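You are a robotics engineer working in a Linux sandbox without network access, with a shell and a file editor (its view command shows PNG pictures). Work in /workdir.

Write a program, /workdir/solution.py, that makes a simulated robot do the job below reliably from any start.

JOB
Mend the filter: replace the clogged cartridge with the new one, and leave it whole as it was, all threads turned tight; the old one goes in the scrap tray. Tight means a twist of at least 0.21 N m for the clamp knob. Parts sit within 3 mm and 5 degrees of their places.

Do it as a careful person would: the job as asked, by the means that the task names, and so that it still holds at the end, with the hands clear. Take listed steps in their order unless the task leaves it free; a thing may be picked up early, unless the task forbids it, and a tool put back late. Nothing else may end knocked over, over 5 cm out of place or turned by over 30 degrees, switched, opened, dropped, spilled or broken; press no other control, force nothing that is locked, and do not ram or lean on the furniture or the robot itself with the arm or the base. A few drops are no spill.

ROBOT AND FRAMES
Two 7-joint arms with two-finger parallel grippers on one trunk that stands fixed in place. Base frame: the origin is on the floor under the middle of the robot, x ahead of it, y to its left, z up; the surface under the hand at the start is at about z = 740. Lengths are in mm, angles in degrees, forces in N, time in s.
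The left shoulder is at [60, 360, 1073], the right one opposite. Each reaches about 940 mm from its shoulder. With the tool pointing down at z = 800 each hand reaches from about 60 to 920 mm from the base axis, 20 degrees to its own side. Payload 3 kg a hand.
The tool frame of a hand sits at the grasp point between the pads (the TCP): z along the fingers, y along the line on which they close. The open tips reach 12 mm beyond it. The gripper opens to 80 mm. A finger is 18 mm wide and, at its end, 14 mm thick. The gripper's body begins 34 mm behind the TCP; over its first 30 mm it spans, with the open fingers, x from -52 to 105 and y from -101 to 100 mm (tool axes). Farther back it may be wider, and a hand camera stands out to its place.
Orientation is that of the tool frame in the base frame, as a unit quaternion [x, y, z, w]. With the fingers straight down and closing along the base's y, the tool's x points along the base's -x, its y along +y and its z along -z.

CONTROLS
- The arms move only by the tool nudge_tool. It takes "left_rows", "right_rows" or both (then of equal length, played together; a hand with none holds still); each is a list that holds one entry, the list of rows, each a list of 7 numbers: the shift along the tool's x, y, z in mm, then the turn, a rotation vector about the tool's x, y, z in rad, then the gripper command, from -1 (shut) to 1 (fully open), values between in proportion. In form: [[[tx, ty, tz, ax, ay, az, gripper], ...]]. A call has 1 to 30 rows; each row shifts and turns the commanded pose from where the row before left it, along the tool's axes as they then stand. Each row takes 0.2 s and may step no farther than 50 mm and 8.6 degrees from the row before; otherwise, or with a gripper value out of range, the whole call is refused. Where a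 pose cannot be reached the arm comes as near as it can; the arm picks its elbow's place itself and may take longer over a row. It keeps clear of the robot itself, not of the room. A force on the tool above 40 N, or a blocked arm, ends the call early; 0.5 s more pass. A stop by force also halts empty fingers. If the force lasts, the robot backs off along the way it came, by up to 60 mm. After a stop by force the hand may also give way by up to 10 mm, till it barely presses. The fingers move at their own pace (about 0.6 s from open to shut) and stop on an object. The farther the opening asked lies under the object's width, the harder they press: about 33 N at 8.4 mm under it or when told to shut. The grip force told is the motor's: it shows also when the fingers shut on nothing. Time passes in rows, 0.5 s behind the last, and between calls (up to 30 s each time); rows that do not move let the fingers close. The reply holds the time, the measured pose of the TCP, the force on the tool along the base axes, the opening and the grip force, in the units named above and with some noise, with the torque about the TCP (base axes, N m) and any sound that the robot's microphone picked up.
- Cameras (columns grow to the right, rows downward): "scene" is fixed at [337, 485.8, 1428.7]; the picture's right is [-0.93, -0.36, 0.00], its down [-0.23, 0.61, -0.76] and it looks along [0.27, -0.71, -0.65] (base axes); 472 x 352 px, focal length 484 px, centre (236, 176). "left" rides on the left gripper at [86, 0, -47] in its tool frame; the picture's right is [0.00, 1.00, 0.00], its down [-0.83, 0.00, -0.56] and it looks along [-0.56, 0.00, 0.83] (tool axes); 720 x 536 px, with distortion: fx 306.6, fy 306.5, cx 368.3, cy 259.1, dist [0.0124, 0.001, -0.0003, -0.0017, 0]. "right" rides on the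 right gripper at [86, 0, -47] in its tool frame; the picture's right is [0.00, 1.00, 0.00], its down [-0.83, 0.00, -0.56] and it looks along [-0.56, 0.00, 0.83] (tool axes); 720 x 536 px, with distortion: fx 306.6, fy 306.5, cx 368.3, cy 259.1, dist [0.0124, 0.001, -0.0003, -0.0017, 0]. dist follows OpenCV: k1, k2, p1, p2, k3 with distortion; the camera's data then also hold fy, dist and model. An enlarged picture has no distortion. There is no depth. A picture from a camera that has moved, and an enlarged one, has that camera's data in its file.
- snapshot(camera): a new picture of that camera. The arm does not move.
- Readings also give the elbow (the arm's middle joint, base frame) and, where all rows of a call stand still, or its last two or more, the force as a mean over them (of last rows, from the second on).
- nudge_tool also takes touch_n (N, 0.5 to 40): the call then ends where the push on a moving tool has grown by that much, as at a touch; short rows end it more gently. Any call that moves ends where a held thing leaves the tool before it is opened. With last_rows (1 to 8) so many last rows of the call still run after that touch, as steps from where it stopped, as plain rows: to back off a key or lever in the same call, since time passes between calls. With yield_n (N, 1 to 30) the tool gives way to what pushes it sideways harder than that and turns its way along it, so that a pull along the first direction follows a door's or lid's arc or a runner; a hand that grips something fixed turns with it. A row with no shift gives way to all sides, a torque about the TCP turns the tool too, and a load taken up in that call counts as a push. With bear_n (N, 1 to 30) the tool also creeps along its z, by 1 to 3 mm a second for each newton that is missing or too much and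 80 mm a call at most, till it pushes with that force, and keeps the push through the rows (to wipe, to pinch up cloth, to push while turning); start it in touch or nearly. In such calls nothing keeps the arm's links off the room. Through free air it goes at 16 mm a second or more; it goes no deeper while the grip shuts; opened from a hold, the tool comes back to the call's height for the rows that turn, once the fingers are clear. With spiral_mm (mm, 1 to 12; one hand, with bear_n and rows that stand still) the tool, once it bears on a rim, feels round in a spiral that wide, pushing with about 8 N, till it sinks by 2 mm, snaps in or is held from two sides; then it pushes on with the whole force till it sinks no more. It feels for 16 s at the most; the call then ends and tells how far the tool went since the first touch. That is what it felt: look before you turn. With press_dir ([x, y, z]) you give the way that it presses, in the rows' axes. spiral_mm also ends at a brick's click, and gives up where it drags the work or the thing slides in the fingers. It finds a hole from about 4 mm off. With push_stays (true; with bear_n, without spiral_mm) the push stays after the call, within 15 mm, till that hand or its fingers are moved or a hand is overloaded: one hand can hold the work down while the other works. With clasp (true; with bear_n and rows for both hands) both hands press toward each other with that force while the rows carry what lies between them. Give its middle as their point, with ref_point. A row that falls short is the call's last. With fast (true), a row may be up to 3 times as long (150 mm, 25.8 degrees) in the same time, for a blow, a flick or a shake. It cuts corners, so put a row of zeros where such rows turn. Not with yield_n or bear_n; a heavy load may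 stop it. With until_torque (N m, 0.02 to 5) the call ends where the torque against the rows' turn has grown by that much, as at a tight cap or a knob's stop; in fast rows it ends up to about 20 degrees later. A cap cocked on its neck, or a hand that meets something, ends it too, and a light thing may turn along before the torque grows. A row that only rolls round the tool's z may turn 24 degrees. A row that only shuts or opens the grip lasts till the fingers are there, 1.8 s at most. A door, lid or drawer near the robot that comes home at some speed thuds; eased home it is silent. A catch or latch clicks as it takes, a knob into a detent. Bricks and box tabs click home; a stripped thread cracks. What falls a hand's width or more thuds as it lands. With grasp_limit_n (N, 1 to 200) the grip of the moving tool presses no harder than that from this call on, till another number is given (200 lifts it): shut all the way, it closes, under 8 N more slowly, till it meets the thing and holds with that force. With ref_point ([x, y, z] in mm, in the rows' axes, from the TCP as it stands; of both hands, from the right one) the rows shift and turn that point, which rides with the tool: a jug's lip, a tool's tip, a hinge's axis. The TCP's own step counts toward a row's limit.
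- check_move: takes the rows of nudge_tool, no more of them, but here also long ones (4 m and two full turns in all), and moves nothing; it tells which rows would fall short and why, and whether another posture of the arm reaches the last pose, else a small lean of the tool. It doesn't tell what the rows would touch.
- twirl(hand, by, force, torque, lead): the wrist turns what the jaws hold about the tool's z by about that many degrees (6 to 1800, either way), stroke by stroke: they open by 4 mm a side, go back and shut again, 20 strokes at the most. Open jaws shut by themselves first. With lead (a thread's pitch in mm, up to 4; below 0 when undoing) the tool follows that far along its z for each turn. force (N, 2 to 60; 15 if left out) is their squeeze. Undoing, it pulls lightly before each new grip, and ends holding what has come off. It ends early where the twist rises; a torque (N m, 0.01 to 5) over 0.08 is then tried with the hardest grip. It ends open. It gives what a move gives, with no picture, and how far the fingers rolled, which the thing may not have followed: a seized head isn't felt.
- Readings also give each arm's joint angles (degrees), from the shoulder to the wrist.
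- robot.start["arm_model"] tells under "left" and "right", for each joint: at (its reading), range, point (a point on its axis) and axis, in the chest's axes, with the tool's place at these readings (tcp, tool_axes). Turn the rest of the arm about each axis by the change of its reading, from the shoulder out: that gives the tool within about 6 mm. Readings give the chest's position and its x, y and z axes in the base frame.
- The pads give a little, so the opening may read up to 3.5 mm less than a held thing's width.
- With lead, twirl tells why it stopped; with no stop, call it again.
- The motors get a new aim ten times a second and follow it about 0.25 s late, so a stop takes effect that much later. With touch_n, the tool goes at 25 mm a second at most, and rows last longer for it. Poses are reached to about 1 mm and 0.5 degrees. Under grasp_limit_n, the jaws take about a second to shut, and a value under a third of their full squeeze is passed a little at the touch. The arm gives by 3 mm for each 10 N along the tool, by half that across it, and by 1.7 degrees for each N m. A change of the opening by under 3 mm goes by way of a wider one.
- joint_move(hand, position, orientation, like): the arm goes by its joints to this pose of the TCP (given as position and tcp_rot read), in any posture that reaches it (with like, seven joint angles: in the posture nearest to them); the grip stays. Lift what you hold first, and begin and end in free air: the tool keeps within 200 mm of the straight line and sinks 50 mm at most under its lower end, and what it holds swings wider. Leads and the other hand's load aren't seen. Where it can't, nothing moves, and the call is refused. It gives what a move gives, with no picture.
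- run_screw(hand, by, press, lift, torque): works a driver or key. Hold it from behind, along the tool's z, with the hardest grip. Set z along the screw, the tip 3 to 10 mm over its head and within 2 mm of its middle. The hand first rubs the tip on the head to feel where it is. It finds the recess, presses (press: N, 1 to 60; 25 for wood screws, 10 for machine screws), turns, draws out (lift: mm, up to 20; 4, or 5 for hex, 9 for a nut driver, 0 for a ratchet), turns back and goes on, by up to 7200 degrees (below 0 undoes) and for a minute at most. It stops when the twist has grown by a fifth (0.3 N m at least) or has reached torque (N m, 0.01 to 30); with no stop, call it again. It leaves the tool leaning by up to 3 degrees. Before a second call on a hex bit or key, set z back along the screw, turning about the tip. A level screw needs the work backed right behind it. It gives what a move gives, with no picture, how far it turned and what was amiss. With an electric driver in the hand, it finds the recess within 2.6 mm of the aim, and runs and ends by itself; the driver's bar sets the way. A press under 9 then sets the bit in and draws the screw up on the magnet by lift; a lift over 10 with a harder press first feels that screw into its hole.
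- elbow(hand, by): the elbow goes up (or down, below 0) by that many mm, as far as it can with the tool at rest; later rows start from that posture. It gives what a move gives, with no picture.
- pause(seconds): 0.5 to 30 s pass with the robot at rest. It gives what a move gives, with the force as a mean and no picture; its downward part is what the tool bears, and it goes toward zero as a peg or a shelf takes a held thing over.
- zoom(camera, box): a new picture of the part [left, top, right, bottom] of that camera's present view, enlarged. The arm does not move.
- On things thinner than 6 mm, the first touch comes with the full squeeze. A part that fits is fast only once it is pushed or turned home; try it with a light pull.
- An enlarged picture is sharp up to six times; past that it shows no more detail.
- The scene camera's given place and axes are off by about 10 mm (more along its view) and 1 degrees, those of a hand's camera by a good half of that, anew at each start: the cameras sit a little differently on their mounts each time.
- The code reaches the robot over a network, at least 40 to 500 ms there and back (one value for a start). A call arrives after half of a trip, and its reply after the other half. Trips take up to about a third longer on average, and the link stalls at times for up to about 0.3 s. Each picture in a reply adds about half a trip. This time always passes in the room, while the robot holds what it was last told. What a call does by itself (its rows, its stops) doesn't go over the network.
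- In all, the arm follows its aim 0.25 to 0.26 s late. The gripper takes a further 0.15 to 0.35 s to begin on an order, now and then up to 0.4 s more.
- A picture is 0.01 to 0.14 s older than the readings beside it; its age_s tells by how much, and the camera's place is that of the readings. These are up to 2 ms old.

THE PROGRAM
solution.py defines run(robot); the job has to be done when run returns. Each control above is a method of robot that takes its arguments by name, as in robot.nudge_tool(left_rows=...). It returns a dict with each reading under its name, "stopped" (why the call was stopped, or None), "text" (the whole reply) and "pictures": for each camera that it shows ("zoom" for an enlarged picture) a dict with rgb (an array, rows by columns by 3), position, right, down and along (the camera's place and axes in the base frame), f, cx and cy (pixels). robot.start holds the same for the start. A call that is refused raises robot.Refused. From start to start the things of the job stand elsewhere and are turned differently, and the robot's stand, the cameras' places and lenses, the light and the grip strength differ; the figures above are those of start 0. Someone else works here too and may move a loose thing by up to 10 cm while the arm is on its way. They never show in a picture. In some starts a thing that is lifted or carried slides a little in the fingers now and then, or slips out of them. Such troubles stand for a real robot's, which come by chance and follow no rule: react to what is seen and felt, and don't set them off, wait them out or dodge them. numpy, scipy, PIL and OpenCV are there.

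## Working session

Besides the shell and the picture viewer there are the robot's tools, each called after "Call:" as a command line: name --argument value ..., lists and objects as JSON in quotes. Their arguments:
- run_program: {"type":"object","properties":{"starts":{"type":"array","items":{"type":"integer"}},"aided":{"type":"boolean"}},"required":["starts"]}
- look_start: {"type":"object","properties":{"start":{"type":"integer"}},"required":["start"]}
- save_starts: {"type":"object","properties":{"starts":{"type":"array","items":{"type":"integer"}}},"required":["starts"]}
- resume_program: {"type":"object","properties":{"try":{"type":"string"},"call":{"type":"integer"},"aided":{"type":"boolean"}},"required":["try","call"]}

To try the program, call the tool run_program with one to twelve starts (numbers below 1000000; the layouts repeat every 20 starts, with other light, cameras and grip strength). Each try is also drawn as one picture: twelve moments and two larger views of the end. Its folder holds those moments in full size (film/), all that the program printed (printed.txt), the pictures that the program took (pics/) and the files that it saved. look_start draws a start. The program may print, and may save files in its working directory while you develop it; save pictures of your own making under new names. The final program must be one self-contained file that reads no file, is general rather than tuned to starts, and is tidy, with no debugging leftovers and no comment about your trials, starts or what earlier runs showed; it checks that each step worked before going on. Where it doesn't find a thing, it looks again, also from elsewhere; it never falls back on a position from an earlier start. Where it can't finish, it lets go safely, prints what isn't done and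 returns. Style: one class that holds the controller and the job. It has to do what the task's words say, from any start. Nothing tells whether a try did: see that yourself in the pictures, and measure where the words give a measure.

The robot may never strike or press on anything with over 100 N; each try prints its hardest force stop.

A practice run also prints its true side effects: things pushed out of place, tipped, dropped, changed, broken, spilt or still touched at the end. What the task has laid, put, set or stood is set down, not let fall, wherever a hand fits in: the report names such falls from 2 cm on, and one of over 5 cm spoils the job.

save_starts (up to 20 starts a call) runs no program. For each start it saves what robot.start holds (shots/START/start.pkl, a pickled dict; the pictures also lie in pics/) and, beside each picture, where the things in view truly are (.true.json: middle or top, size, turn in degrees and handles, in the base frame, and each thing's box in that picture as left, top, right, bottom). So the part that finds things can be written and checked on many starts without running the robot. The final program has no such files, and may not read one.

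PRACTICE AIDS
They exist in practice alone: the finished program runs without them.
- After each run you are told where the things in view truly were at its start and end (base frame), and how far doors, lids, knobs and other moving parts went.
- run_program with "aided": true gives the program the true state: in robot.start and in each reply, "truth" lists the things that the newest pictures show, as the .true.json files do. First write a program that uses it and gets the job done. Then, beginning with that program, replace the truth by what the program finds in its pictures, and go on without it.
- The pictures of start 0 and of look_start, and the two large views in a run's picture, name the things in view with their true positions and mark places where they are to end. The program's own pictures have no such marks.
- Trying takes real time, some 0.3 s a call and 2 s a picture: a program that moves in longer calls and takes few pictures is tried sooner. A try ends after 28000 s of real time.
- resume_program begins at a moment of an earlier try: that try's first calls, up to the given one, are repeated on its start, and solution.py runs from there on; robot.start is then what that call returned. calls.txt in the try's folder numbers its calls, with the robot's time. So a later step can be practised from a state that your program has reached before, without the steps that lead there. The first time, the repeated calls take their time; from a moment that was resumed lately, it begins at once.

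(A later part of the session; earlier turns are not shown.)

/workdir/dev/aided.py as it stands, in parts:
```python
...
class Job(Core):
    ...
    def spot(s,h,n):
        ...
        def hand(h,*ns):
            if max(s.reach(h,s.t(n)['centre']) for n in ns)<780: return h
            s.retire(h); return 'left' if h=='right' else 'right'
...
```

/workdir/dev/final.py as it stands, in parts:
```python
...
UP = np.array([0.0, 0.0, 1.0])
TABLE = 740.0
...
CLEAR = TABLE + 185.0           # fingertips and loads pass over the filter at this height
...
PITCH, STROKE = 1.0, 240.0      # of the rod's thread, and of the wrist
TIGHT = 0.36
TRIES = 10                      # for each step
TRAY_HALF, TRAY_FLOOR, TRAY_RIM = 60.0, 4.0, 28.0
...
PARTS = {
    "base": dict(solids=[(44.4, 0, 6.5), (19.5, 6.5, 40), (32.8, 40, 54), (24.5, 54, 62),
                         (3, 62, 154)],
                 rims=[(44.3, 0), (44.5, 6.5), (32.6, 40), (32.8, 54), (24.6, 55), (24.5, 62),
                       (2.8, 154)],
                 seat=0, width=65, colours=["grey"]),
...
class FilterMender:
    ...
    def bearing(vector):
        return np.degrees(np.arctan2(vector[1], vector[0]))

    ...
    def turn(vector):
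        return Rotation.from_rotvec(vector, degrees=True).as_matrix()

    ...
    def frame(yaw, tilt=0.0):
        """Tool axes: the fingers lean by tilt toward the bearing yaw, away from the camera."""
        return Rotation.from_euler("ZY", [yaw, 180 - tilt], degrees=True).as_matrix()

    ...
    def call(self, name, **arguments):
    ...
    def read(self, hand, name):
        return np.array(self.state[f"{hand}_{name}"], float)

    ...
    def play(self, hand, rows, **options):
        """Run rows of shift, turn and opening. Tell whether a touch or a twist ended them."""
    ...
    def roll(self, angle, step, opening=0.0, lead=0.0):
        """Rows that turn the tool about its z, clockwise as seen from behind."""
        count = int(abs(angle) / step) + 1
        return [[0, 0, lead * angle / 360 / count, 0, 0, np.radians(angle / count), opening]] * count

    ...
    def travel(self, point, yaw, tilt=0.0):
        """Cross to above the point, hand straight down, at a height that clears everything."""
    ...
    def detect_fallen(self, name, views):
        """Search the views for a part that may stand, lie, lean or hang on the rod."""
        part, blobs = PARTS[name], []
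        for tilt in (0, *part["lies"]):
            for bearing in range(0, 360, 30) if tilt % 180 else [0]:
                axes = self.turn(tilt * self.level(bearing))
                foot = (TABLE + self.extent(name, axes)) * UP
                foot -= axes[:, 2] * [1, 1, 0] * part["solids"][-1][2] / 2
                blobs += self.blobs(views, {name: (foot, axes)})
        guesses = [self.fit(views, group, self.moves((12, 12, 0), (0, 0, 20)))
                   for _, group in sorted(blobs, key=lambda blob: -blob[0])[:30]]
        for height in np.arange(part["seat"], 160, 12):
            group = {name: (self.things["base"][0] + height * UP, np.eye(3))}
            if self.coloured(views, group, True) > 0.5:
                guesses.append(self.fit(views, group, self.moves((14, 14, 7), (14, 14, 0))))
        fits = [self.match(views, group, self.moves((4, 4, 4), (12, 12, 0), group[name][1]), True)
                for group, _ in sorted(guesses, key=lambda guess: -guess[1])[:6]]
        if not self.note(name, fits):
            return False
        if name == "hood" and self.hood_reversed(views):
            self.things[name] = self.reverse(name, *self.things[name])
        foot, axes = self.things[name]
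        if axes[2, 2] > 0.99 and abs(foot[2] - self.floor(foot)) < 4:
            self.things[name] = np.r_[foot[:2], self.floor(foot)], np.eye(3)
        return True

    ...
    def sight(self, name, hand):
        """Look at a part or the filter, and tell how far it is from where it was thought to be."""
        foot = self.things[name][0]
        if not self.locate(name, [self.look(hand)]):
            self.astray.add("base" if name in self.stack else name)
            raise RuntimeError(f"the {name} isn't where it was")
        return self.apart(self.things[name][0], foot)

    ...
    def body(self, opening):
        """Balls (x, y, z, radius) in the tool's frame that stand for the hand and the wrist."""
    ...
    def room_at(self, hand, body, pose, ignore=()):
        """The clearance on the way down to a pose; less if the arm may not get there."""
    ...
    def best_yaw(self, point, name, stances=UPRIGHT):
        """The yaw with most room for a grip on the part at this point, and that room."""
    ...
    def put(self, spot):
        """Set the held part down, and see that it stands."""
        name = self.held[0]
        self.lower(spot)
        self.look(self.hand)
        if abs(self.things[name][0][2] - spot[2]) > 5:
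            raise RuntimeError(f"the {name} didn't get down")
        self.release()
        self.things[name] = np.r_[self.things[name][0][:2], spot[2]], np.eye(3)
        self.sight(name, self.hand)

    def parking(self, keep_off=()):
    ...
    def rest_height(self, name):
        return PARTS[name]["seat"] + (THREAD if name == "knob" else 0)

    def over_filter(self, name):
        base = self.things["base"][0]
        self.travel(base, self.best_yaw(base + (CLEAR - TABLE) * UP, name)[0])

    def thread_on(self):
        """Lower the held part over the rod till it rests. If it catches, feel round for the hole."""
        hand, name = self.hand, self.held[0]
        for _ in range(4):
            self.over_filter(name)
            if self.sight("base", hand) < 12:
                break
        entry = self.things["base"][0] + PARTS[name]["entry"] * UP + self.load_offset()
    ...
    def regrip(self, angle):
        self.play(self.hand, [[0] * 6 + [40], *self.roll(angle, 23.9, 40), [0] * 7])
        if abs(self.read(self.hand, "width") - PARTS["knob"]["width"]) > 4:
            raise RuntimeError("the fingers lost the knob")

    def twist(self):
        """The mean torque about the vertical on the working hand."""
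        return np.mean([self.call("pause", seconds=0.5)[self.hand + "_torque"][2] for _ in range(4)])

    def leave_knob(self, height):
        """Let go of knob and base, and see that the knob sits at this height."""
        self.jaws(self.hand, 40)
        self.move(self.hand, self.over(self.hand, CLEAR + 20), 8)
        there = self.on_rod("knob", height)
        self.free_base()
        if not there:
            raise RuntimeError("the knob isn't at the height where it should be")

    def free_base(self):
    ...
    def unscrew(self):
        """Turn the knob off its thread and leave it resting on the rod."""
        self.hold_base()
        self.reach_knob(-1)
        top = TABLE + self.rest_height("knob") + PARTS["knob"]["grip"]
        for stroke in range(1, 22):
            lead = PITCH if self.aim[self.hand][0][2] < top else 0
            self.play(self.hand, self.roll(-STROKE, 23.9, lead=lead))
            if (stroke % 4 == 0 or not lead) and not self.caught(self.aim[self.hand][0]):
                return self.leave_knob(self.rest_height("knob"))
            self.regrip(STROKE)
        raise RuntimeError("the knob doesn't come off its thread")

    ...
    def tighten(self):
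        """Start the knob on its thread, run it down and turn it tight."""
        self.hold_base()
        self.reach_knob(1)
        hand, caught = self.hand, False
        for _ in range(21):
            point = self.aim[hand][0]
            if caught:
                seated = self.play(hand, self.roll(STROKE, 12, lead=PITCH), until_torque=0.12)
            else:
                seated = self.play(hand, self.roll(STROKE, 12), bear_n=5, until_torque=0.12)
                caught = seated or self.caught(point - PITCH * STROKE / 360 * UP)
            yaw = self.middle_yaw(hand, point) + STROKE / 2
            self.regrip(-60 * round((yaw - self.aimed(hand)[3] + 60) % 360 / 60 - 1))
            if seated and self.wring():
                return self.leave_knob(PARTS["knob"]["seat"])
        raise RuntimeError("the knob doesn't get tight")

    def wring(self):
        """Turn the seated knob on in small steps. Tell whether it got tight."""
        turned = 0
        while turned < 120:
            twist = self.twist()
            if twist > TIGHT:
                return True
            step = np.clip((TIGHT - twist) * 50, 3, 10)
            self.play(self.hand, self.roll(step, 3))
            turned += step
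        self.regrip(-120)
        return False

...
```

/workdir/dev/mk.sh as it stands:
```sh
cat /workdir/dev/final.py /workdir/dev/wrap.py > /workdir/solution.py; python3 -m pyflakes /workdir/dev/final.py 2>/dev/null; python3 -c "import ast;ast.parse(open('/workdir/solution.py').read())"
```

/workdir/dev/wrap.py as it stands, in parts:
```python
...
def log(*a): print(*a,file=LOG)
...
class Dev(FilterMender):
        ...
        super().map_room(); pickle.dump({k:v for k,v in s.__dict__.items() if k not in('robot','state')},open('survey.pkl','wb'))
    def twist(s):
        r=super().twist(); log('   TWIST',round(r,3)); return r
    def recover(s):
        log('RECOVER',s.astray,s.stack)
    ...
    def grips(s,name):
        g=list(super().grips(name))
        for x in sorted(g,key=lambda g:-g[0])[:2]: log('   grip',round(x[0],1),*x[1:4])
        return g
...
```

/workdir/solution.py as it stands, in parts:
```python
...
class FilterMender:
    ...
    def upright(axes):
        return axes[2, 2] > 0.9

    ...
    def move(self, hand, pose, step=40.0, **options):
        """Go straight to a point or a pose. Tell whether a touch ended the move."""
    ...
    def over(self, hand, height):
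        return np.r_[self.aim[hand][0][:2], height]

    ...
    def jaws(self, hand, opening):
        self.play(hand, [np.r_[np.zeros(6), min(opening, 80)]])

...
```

```bash
cd /workdir/dev; cp final.py final_v4.py; python3 - <<'E'
s=open('final.py').read()
def rep(a,b):
    global s
    assert s.count(a)==1,(s.count(a),a)
    s=s.replace(a,b)
rep('''    def twist(self):
        """The mean torque about the vertical on the working hand."""
        return np.mean([self.call("pause", seconds=0.5)[self.hand + "_torque"][2] for _ in range(4)])

''','')
rep('''        """Let go of knob and base, and see that the knob sits at this height."""''','''        """Let go of knob and base. Tell whether the knob is seen to sit at this height."""''')
rep('''        self.free_base()
        if not there:
            raise RuntimeError("the knob isn't at the height where it should be")
''','''        self.free_base()
        return there
''')
rep('''                return self.leave_knob(self.rest_height("knob"))
            self.regrip(STROKE)
''','''                if self.leave_knob(self.rest_height("knob")):
                    return
                break
            self.regrip(STROKE)
''')
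rep('''            if seated and self.wring():
                return self.leave_knob(PARTS["knob"]["seat"])
        raise RuntimeError("the knob doesn't get tight")
''','''            if seated and self.wring():
                if self.leave_knob(PARTS["knob"]["seat"]):
                    return
                self.unscrew()
                raise RuntimeError("the knob jams before it is down")
        raise RuntimeError("the knob doesn't get tight")
''')
rep('''        turned = 0
        while turned < 120:
            twist = self.twist()
            if twist > TIGHT:
                return True
            step = np.clip((TIGHT - twist) * 50, 3, 10)
            self.play(self.hand, self.roll(step, 3))
            turned += step
''','''        turned, twists = 0, [0.0, 0.0]
        while turned < 120:
            step = 3.5 if max(twists[-2:]) > TIGHT / 2 else 8
            self.play(self.hand, self.roll(step, 3))
            turned += step
            twists.append(self.read(self.hand, "torque")[2])
            if np.mean(twists[-3:]) > TIGHT:
                return True
''')
rep('''TIGHT = 0.36
''','''TIGHT = 0.38                    # well over the 0.21 asked for, as the readings are noisy
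''')
rep('''        self.things[name] = np.r_[self.things[name][0][:2], spot[2]], np.eye(3)
        self.sight(name, self.hand)
''','''        foot, axes = self.things[name]
        self.things[name] = np.r_[foot[:2], spot[2]], self.turn(self.bearing(axes[:, 0]) * UP)
        self.sight(name, self.hand)
''')
rep('''    def over_filter(self, name):
        base = self.things["base"][0]
        self.travel(base, self.best_yaw(base + (CLEAR - TABLE) * UP, name)[0])
''','''    def over_filter(self, name):
        """Go over the filter, with a held part turned as it was at first if there is room."""
        point = self.things["base"][0] + (CLEAR - TABLE) * UP
        yaw, room = self.best_yaw(point, name)
        if self.held:
            former = -self.bearing(self.frame(0) @ self.held[2][:, 0])
            pose, ignore = np.r_[point, former, 0], ["base", *self.stack]
            if self.room_at(self.hand, self.body(80), pose, ignore) >= room:
                yaw = former
        self.travel(point, yaw)
''')
open('final.py','w').write(s)
w=open('wrap.py').read()
w=w.replace('''    def twist(s):
        r=super().twist(); log('   TWIST',round(r,3)); return r
''','''    def wring(s):
        r=super().wring(); log('   WRING',r); return r
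''').replace("log('   grip',round(x[0],1),*x[1:4])","log('   grip',round(x[0],1),*x[1:3],round(x[3]),round(x[4]))")
open('wrap.py','w').write(w)
E
cat > sm.sh <<'E'
# usage: sm.sh RUNPREFIX
cd /workdir/runs; for d in $1_*; do echo ${d#*start} "T:" $(grep -E 'W[0-9]+ wring' $d/log.txt | grep -o 'Tz [-0-9.]*' | awk '{print $2}' | tail -5) "| n" $(grep -c -E 'W[0-9]+ wring' $d/log.txt) "| leant" $(grep -c -E "leant" $d/log.txt) "|" $(grep -o "heard: [a-z]*" $d/log.txt | sort | uniq -c) "| spirals" $(grep -c -E "W[0-9]+ thread_on" $d/log.txt) "| NO" $(grep -c " NO " $d/log.txt) "| searches" $(grep -c "snap.*search\|fallen" $d/log.txt); done
E
sh mk.sh
```

```text
(no output)
```

Call:
run_program --starts '[212,213,214,215,216,217,218,219,220,222,224,228]' --aided false

```text
start 212: the program ran to its end; ended at 699 s after 297 calls; force stops 0; side effects: none; picture: runs/025_start212/film.png
truly, at the start (base frame, mm): filter base middle [537.0, 73.0, 817.0], turned -38.0 degrees; new cartridge middle [639.0, 130.0, 770.0], turned -91.0 degrees; filter hood middle [537.0, 73.0, 839.0], turned -38.0 degrees; clamp knob middle [537.0, 73.0, 897.0], turned -38.0 degrees; scrap top [515.0, -105.0, 744.0], turned -90.0 degrees; yellow thermometer middle [580.0, -350.0, 861.0], turned -90.0 degrees; dropping funnel middle [502.0, -350.0, 846.0], turned -90.0 degrees; bulb condenser middle [666.0, -350.0, 850.0], turned -90.0 degrees; scrap tray middle [515.0, -105.0, 754.0], turned -90.0 degrees; glassware holder middle [580.0, -350.0, 782.0], turned -90.0 degrees; leaflet middle [805.0, 111.0, 873.0], turned -89.0 degrees
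truly, at the end (base frame, mm): filter base middle [539.0, 73.0, 817.0], turned -40.0 degrees; filter hood middle [539.0, 72.0, 839.0], turned -40.0 degrees; clamp knob middle [539.0, 73.0, 897.0], turned -11.0 degrees; clogged cartridge middle [516.0, -105.0, 774.0], turned -34.0 degrees; scrap top [515.0, -105.0, 744.0], turned -90.0 degrees; dropping funnel middle [502.0, -350.0, 846.0], turned -90.0 degrees; yellow thermometer middle [580.0, -350.0, 861.0], turned -90.0 degrees; bulb condenser middle [666.0, -350.0, 850.0], turned -90.0 degrees; glassware holder middle [580.0, -350.0, 782.0], turned -90.0 degrees
The filter is mended.

start 213: the program ran to its end; ended at 785 s after 335 calls; force stops 0; side effects: none; picture: runs/025_start213/film.png
truly, at the start (base frame, mm): filter base middle [554.0, -66.0, 817.0], turned -143.0 degrees; new cartridge middle [590.0, 99.0, 770.0], turned 171.0 degrees; filter hood middle [554.0, -66.0, 839.0], turned -143.0 degrees; clamp knob middle [554.0, -66.0, 897.0], turned -143.0 degrees; scrap top [515.0, -205.0, 744.0], turned -90.0 degrees; dropping funnel middle [502.0, -450.0, 846.0], turned -90.0 degrees; yellow thermometer middle [580.0, -450.0, 861.0], turned -90.0 degrees; scrap tray middle [515.0, -205.0, 754.0], turned -90.0 degrees; bulb condenser middle [666.0, -450.0, 850.0], turned -90.0 degrees; glassware holder middle [580.0, -450.0, 782.0], turned -90.0 degrees; leaflet middle [744.0, -35.0, 873.0], turned -94.0 degrees
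truly, at the end (base frame, mm): filter base middle [553.0, -64.0, 817.0], turned -144.0 degrees; filter hood middle [553.0, -63.0, 839.0], turned -144.0 degrees; clamp knob middle [553.0, -64.0, 897.0], turned 113.0 degrees; clogged cartridge middle [516.0, -205.0, 774.0], turned -140.0 degrees; scrap top [515.0, -205.0, 744.0], turned -90.0 degrees; dropping funnel middle [502.0, -450.0, 846.0], turned -90.0 degrees; yellow thermometer middle [580.0, -450.0, 861.0], turned -90.0 degrees; bulb condenser middle [666.0, -450.0, 850.0], turned -90.0 degrees; glassware holder middle [580.0, -450.0, 782.0], turned -90.0 degrees
The filter is mended.

start 214: the program ran to its end; ended at 801 s after 333 calls; force stops 0; side effects: none; picture: runs/025_start214/film.png
truly, at the start (base frame, mm): filter base middle [621.0, 43.0, 817.0], turned -144.0 degrees; new cartridge middle [630.0, 151.0, 770.0], turned 3.0 degrees; filter hood middle [621.0, 43.0, 839.0], turned -144.0 degrees; clamp knob middle [621.0, 43.0, 897.0], turned -144.0 degrees; scrap top [515.0, -105.0, 744.0], turned -90.0 degrees; yellow thermometer middle [580.0, -350.0, 861.0], turned -90.0 degrees; dropping funnel middle [502.0, -350.0, 846.0], turned -90.0 degrees; bulb condenser middle [666.0, -350.0, 850.0], turned -90.0 degrees; scrap tray middle [515.0, -105.0, 754.0], turned -90.0 degrees; glassware holder middle [580.0, -350.0, 782.0], turned -90.0 degrees
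truly, at the end (base frame, mm): filter base middle [622.0, 45.0, 817.0], turned -141.0 degrees; filter hood middle [621.0, 45.0, 839.0], turned -141.0 degrees; clamp knob middle [622.0, 45.0, 897.0], turned -6.0 degrees; clogged cartridge middle [514.0, -106.0, 774.0], turned -149.0 degrees; scrap top [515.0, -105.0, 744.0], turned -90.0 degrees; dropping funnel middle [502.0, -350.0, 846.0], turned -90.0 degrees; yellow thermometer middle [580.0, -350.0, 861.0], turned -90.0 degrees; bulb condenser middle [666.0, -350.0, 850.0], turned -90.0 degrees; glassware holder middle [580.0, -350.0, 782.0], turned -90.0 degrees
mishap: remove knob 36 the right hand was stopped: stopped in row 23 (right hand): the held t
The filter is mended.

start 215: the program ran to its end; ended at 679 s after 308 calls; force stops 0; side effects: none; picture: runs/025_start215/film.png
truly, at the start (base frame, mm): filter base middle [609.0, -8.0, 817.0], turned -103.0 degrees; new cartridge middle [581.0, 253.0, 770.0], turned -18.0 degrees; filter hood middle [609.0, -8.0, 839.0], turned -103.0 degrees; clamp knob middle [609.0, -8.0, 897.0], turned -103.0 degrees; scrap top [515.0, -205.0, 744.0], turned -90.0 degrees; scrap tray middle [515.0, -205.0, 754.0], turned -90.0 degrees; dropping funnel middle [502.0, -450.0, 846.0], turned -90.0 degrees; yellow thermometer middle [580.0, -450.0, 861.0], turned -90.0 degrees; bulb condenser middle [666.0, -450.0, 850.0], turned -90.0 degrees; glassware holder middle [580.0, -450.0, 782.0], turned -90.0 degrees; leaflet middle [809.0, -41.0, 873.0], turned -93.0 degrees
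truly, at the end (base frame, mm): filter base middle [606.0, -12.0, 817.0], turned -100.0 degrees; filter hood middle [606.0, -12.0, 839.0], turned -176.0 degrees; clamp knob middle [606.0, -12.0, 897.0], turned 57.0 degrees; clogged cartridge middle [517.0, -203.0, 774.0], turned -102.0 degrees; scrap top [515.0, -205.0, 744.0], turned -90.0 degrees; dropping funnel middle [502.0, -450.0, 846.0], turned -90.0 degrees; yellow thermometer middle [580.0, -450.0, 861.0], turned -90.0 degrees; bulb condenser middle [666.0, -450.0, 850.0], turned -90.0 degrees; glassware holder middle [580.0, -450.0, 782.0], turned -90.0 degrees
The filter is mended.

start 216: the program ran to its end; ended at 709 s after 309 calls; force stops 0; side effects: none; picture: runs/025_start216/film.png
truly, at the start (base frame, mm): filter base middle [543.0, 151.0, 817.0], turned -100.0 degrees; new cartridge middle [708.0, 201.0, 770.0], turned -10.0 degrees; filter hood middle [543.0, 151.0, 839.0], turned -100.0 degrees; clamp knob middle [543.0, 151.0, 897.0], turned -100.0 degrees; scrap top [630.0, -34.0, 744.0], turned -29.0 degrees; hose plug middle [350.0, 500.0, 747.0], turned -180.0 degrees; leaflet middle [836.0, -56.0, 873.0], turned -90.0 degrees; hose plug middle [395.0, 545.0, 747.0], turned -180.0 degrees; scrap tray middle [630.0, -34.0, 754.0], turned -29.0 degrees
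truly, at the end (base frame, mm): filter base middle [543.0, 151.0, 817.0], turned -101.0 degrees; filter hood middle [542.0, 151.0, 839.0], turned -101.0 degrees; clamp knob middle [543.0, 151.0, 897.0], turned 111.0 degrees; clogged cartridge middle [630.0, -35.0, 774.0], turned -81.0 degrees; scrap top [630.0, -34.0, 744.0], turned -29.0 degrees; dropping funnel middle [502.0, -500.0, 846.0], turned -90.0 degrees; yellow thermometer middle [580.0, -500.0, 861.0], turned -90.0 degrees; bulb condenser middle [666.0, -500.0, 850.0], turned -90.0 degrees; glassware holder middle [580.0, -500.0, 782.0], turned -90.0 degrees
mishap: mount new 163 the new isn't between the fingers
The filter is mended.

start 217: the program ran to its end; ended at 801 s after 329 calls; force stops 0; side effects: none; picture: runs/025_start217/film.png
truly, at the start (base frame, mm): filter base middle [642.0, 130.0, 817.0], turned -78.0 degrees; new cartridge middle [523.0, 195.0, 770.0], turned -105.0 degrees; filter hood middle [642.0, 130.0, 839.0], turned -78.0 degrees; clamp knob middle [642.0, 130.0, 897.0], turned -78.0 degrees; scrap top [565.0, -105.0, 744.0], turned -90.0 degrees; scrap tray middle [565.0, -105.0, 754.0], turned -90.0 degrees; dropping funnel middle [552.0, -350.0, 846.0], turned -90.0 degrees; yellow thermometer middle [630.0, -350.0, 861.0], turned -90.0 degrees; bulb condenser middle [716.0, -350.0, 850.0], turned -90.0 degrees; glassware holder middle [630.0, -350.0, 782.0], turned -90.0 degrees; leaflet middle [816.0, 124.0, 873.0], turned -88.0 degrees
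truly, at the end (base frame, mm): filter base middle [646.0, 136.0, 817.0], turned -84.0 degrees; filter hood middle [647.0, 135.0, 839.0], turned -84.0 degrees; clamp knob middle [646.0, 136.0, 897.0], turned -133.0 degrees; clogged cartridge middle [564.0, -105.0, 774.0], turned -77.0 degrees; scrap top [565.0, -105.0, 744.0], turned -90.0 degrees; dropping funnel middle [552.0, -350.0, 846.0], turned -90.0 degrees; yellow thermometer middle [630.0, -350.0, 861.0], turned -90.0 degrees; bulb condenser middle [716.0, -350.0, 850.0], turned -90.0 degrees
The filter is mended.

start 218: the program ran to its end; ended at 657 s after 295 calls; force stops 0; side effects: none; picture: runs/025_start218/film.png
truly, at the start (base frame, mm): filter base middle [616.0, -93.0, 817.0], turned -12.0 degrees; new cartridge middle [714.0, 67.0, 770.0], turned 157.0 degrees; filter hood middle [616.0, -93.0, 839.0], turned -12.0 degrees; clamp knob middle [616.0, -93.0, 897.0], turned -12.0 degrees; scrap top [515.0, -305.0, 744.0], turned -90.0 degrees; yellow thermometer middle [580.0, -550.0, 861.0], turned -90.0 degrees; dropping funnel middle [502.0, -550.0, 846.0], turned -90.0 degrees; bulb condenser middle [666.0, -550.0, 850.0], turned -90.0 degrees; scrap tray middle [515.0, -305.0, 754.0], turned -90.0 degrees; glassware holder middle [580.0, -550.0, 782.0], turned -90.0 degrees; leaflet middle [823.0, -197.0, 873.0], turned -91.0 degrees
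truly, at the end (base frame, mm): filter base middle [613.0, -91.0, 817.0], turned -13.0 degrees; filter hood middle [613.0, -91.0, 839.0], turned -14.0 degrees; clamp knob middle [613.0, -91.0, 897.0], turned -64.0 degrees; clogged cartridge middle [514.0, -304.0, 774.0], turned -1.0 degrees; scrap top [515.0, -305.0, 744.0], turned -90.0 degrees; dropping funnel middle [502.0, -550.0, 846.0], turned -90.0 degrees; yellow thermometer middle [580.0, -550.0, 861.0], turned -90.0 degrees; bulb condenser middle [666.0, -550.0, 850.0], turned -90.0 degrees; scrap tray middle [515.0, -305.0, 754.0], turned -90.0 degrees
The filter is mended.

start 219: the program ran to its end; ended at 753 s after 318 calls; force stops 0; side effects: none; picture: runs/025_start219/film.png
truly, at the start (base frame, mm): filter base middle [540.0, 46.0, 817.0], turned -108.0 degrees; new cartridge middle [649.0, 157.0, 770.0], turned 90.0 degrees; filter hood middle [540.0, 46.0, 839.0], turned -108.0 degrees; clamp knob middle [540.0, 46.0, 897.0], turned -108.0 degrees; scrap top [567.0, -124.0, 744.0], turned 129.0 degrees; scrap tray middle [567.0, -124.0, 754.0], turned 129.0 degrees; leaflet middle [823.0, -176.0, 873.0], turned -88.0 degrees; yellow thermometer middle [580.0, -550.0, 861.0], turned -90.0 degrees
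truly, at the end (base frame, mm): filter base middle [540.0, 45.0, 817.0], turned -108.0 degrees; filter hood middle [540.0, 46.0, 839.0], turned -108.0 degrees; clamp knob middle [540.0, 45.0, 897.0], turned -131.0 degrees; clogged cartridge middle [568.0, -123.0, 774.0], turned -103.0 degrees; scrap top [567.0, -124.0, 744.0], turned 129.0 degrees; dropping funnel middle [502.0, -550.0, 846.0], turned -90.0 degrees; yellow thermometer middle [580.0, -550.0, 861.0], turned -90.0 degrees; bulb condenser middle [666.0, -550.0, 850.0], turned -90.0 degrees; hose plug middle [350.0, 450.0, 747.0], turned -180.0 degrees; hose plug middle [395.0, 495.0, 747.0], turned -180.0 degrees; hose plug middle [305.0, 415.0, 747.0], turned -180.0 degrees
mishap: mount plate 189 the plate isn't between the fingers
The filter is mended.

start 220: the program ran to its end; ended at 743 s after 338 calls; force stops 0; side effects: none; picture: runs/025_start220/film.png
truly, at the start (base frame, mm): filter base middle [636.0, -99.0, 817.0], turned -97.0 degrees; new cartridge middle [590.0, 101.0, 770.0], turned 17.0 degrees; filter hood middle [636.0, -99.0, 839.0], turned -97.0 degrees; clamp knob middle [636.0, -99.0, 897.0], turned -97.0 degrees; scrap top [565.0, -255.0, 744.0], turned -90.0 degrees; dropping funnel middle [552.0, -500.0, 846.0], turned -90.0 degrees; yellow thermometer middle [630.0, -500.0, 861.0], turned -90.0 degrees; scrap tray middle [565.0, -255.0, 754.0], turned -90.0 degrees; bulb condenser middle [716.0, -500.0, 850.0], turned -90.0 degrees; leaflet middle [840.0, -16.0, 873.0], turned -88.0 degrees
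truly, at the end (base frame, mm): filter base middle [633.0, -100.0, 817.0], turned -98.0 degrees; filter hood middle [633.0, -100.0, 839.0], turned -98.0 degrees; clamp knob middle [633.0, -100.0, 897.0], turned -66.0 degrees; clogged cartridge middle [563.0, -254.0, 774.0], turned -95.0 degrees; scrap top [565.0, -255.0, 744.0], turned -90.0 degrees; dropping funnel middle [552.0, -500.0, 846.0], turned -90.0 degrees; yellow thermometer middle [630.0, -500.0, 861.0], turned -90.0 degrees; bulb condenser middle [716.0, -500.0, 850.0], turned -90.0 degrees
The filter is mended.

start 222: the program ran to its end; ended at 759 s after 305 calls; force stops 0; side effects: none; picture: runs/025_start222/film.png
truly, at the start (base frame, mm): filter base middle [584.0, 180.0, 817.0], turned -109.0 degrees; new cartridge middle [609.0, 36.0, 770.0], turned -79.0 degrees; filter hood middle [584.0, 180.0, 839.0], turned -109.0 degrees; clamp knob middle [584.0, 180.0, 897.0], turned -109.0 degrees; scrap top [565.0, -155.0, 744.0], turned -90.0 degrees; leaflet middle [787.0, -52.0, 873.0], turned -83.0 degrees; yellow thermometer middle [630.0, -400.0, 861.0], turned -90.0 degrees; bulb condenser middle [716.0, -400.0, 850.0], turned -90.0 degrees; dropping funnel middle [552.0, -400.0, 846.0], turned -90.0 degrees; scrap tray middle [565.0, -155.0, 754.0], turned -90.0 degrees
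truly, at the end (base frame, mm): filter base middle [585.0, 180.0, 817.0], turned -110.0 degrees; filter hood middle [585.0, 180.0, 839.0], turned -109.0 degrees; clamp knob middle [585.0, 180.0, 897.0], turned 174.0 degrees; clogged cartridge middle [565.0, -155.0, 774.0], turned -148.0 degrees; scrap top [565.0, -155.0, 744.0], turned -90.0 degrees; dropping funnel middle [552.0, -400.0, 846.0], turned -90.0 degrees; yellow thermometer middle [630.0, -400.0, 861.0], turned -90.0 degrees; bulb condenser middle [716.0, -400.0, 850.0], turned -90.0 degrees; hose plug middle [355.0, 565.0, 747.0], turned -180.0 degrees
The filter is mended.

start 224: the program ran to its end; ended at 770 s after 334 calls; force stops 0; side effects: none; picture: runs/025_start224/film.png
truly, at the start (base frame, mm): filter base middle [597.0, -64.0, 817.0], turned -129.0 degrees; new cartridge middle [719.0, -98.0, 770.0], turned -161.0 degrees; filter hood middle [597.0, -64.0, 839.0], turned -129.0 degrees; clamp knob middle [597.0, -64.0, 897.0], turned -129.0 degrees; scrap top [565.0, -255.0, 744.0], turned -90.0 degrees; dropping funnel middle [552.0, -500.0, 846.0], turned -90.0 degrees; yellow thermometer middle [630.0, -500.0, 861.0], turned -90.0 degrees; scrap tray middle [565.0, -255.0, 754.0], turned -90.0 degrees; bulb condenser middle [716.0, -500.0, 850.0], turned -90.0 degrees; glassware holder middle [630.0, -500.0, 782.0], turned -90.0 degrees
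truly, at the end (base frame, mm): filter base middle [593.0, -63.0, 817.0], turned -129.0 degrees; filter hood middle [593.0, -63.0, 839.0], turned -128.0 degrees; clamp knob middle [593.0, -63.0, 897.0], turned 172.0 degrees; clogged cartridge middle [565.0, -255.0, 774.0], turned -132.0 degrees; scrap top [565.0, -255.0, 744.0], turned -90.0 degrees; dropping funnel middle [552.0, -500.0, 846.0], turned -90.0 degrees; yellow thermometer middle [630.0, -500.0, 861.0], turned -90.0 degrees; bulb condenser middle [716.0, -500.0, 850.0], turned -90.0 degrees
mishap: mount plate 189 the right hand was stopped: stopped in row 8 (right hand): the held th
The filter is mended.

start 228: the program ran to its end; ended at 699 s after 330 calls; force stops 0; side effects: none; picture: runs/025_start228/film.png
truly, at the start (base frame, mm): filter base middle [612.0, 286.0, 817.0], turned -111.0 degrees; new cartridge middle [524.0, 57.0, 770.0], turned 74.0 degrees; filter hood middle [612.0, 286.0, 839.0], turned -111.0 degrees; clamp knob middle [612.0, 286.0, 897.0], turned -111.0 degrees; scrap top [565.0, -155.0, 744.0], turned -90.0 degrees; scrap tray middle [565.0, -155.0, 754.0], turned -90.0 degrees; dropping funnel middle [552.0, -400.0, 846.0], turned -90.0 degrees; yellow thermometer middle [630.0, -400.0, 861.0], turned -90.0 degrees; hose plug middle [355.0, 565.0, 747.0], turned -180.0 degrees
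truly, at the end (base frame, mm): filter base middle [609.0, 286.0, 817.0], turned -108.0 degrees; filter hood middle [608.0, 286.0, 839.0], turned -108.0 degrees; clamp knob middle [609.0, 286.0, 897.0], turned -6.0 degrees; clogged cartridge middle [565.0, -155.0, 774.0], turned -115.0 degrees; scrap top [565.0, -155.0, 744.0], turned -90.0 degrees; dropping funnel middle [552.0, -400.0, 846.0], turned -90.0 degrees; yellow thermometer middle [630.0, -400.0, 861.0], turned -90.0 degrees; bulb condenser middle [716.0, -400.0, 850.0], turned -90.0 degrees
The filter is mended.
```

```bash
cd /workdir; sh dev/sm.sh 025
```

```text
212 T: 0.3 0.26 0.37 0.37 0.46 | n 6 | leant 0 | | spirals 1 | NO 0 | searches 0
213 T: 0.17 0.14 0.41 0.41 0.38 | n 5 | leant 0 | | spirals 0 | NO 0 | searches 0
214 T: 0.27 0.29 0.39 0.37 0.48 | n 9 | leant 0 | 1 heard: thud | spirals 2 | NO 0 | searches 6
215 T: 0.33 0.24 0.34 0.43 0.39 | n 7 | leant 0 | | spirals 0 | NO 0 | searches 0
216 T: 0.26 0.29 0.36 0.42 0.52 | n 8 | leant 0 | | spirals 0 | NO 2 | searches 0
217 T: 0.44 -0.25 0.28 0.47 0.55 | n 10 | leant 0 | | spirals 2 | NO 0 | searches 0
218 T: 0.09 0.15 0.34 0.43 0.49 | n 5 | leant 0 | | spirals 0 | NO 0 | searches 0
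219 T: 0.15 0.27 0.32 0.37 0.5 | n 6 | leant 0 | | spirals 0 | NO 2 | searches 0
220 T: 0.19 0.25 0.41 0.39 0.37 | n 7 | leant 0 | | spirals 1 | NO 0 | searches 0
222 T: 0.19 0.35 0.39 0.39 0.47 | n 6 | leant 0 | | spirals 0 | NO 0 | searches 0
224 T: 0.3 0.3 0.38 0.44 0.43 | n 7 | leant 0 | | spirals 0 | NO 0 | searches 6
228 T: 0.36 0.17 0.39 0.4 0.49 | n 9 | leant 0 | | spirals 1 | NO 0 | searches 0
```

```bash
cd /workdir; grep -A40 "STEP mount hood" runs/025_start215/log.txt | grep -v snap | sed -E 's/  +/ /g; s/ j \[.*//; s/ W[0-9]+//' | cut -c1-130 | head -14; grep -A30 "STEP remove hood" runs/025_start215/log.txt | grep -E "grip<|release" | sed -E 's/  +/ /g; s/ j \[.*//; s/ W[0-9]+//' | cut -c1-130
cat > dev/plan2.py <<'E'
class Dev(Dev):
    fuse=None; left=3; rr=None
    def hold(s,name):
        super().hold(name)
        if s.rr is None: s.rr=np.random.default_rng(int(abs(s.mounting['left'][0])*1e6))
        s.fuse=int(s.rr.integers(14,42)) if s.left>0 and s.rr.random()<0.45 and s.upright(s.things[name][1]) else None
    def play(s,hand,rows,**o):
        if s.held and s.fuse is not None and hand==s.hand and 'bear_n' not in o:
            if s.fuse<len(rows):
                k=s.fuse; s.fuse=None; s.left-=1; name=s.held[0]
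                rows=[np.array(r,float) for r in rows[:k+3]]
                for r in rows[max(k-2,0):]: r[6]=s.read(hand,'width')+12
                with contextlib.suppress(RuntimeError): super().play(hand,rows)
                log('INJECT',name,s.phase,s.pose(hand)[0]); s.jaws(hand,0)
                if s.read(hand,'width')>10: s.jaws(hand,80); s.move(hand,s.over(hand,1030),12); s.jaws(hand,0)
                raise RuntimeError('drop '+name)
            s.fuse-=len(rows)
        return super().play(hand,rows,**o)
E
sh dev/mk.sh; cat dev/plan2.py >> solution.py
```

```text
STEP mount hood
202 t429 move<travel<travel l [605.2 125.4 936.2] [37. -0.] F [ 0.4 -0.4 -0.6] Tz -0.01 w 75.3
203 t430 move<travel<travel l [605.3 125.6 936.4] [37. -0.] F [-0.2 -0.1 -0.1] Tz -0.03 w 75.3
 match hood 0.92 1.0 OK [604.8 124.9 740. ]
 locate hood True [604.8 124.9 740. ]
205 t432 move<take<fetch l [604.7 125.1 936.5] [37. -0.] F [-0.1 0.2 -0.1] Tz -0.05 w 75.3
206 t438 move<feel<take l [605.4 123.3 811.4] [37. -0.] F [0.3 0.1 0. ] Tz -0.02 w 75.3
 match hood 0.89 0.94 OK [605.1 125.3 740. ]
208 t439 move<settle<take l [604.9 125.4 812.8] [37. -0.] F [-0.2 0.1 0.1] Tz -0.01 w 75.3
209 t441 jaws<grip<take l [605. 125.3 812.8] [37. -0.] F [-0. -0.1 0.2] Tz -0.01 w 57.6
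210 t443 move<take<fetch l [605.3 126.4 824.2] [37. -0.] F [-0.1 -0.1 -1.3] Tz -0.01 w 57.6
211 t447 move<take<fetch l [604.8 126.5 996.9] [37. -0.] F [ 0.3 0.1 -1.3] Tz -0.03 w 57.6
 match hood 0.92 0.88 OK [604.9 126.9 924. ]
 load hood [-0.5 0.5 72.9]
108 t242 jaws<grip<take r [608. -8.2 870. ] [ 3. -0.] F [0. 0.1 0.2] Tz 0.02 w 57.4
118 t264 jaws<release<put r [605.4 125.1 814.9] [-33. 0.] F [ 0.1 -0.2 -0.4] Tz -0.05 w 73.2
119 t268 move<release<put r [605.6 125.2 937. ] [-33. 0.] F [-0.1 -0.3 0.4] Tz 0.0 w 73.2
```

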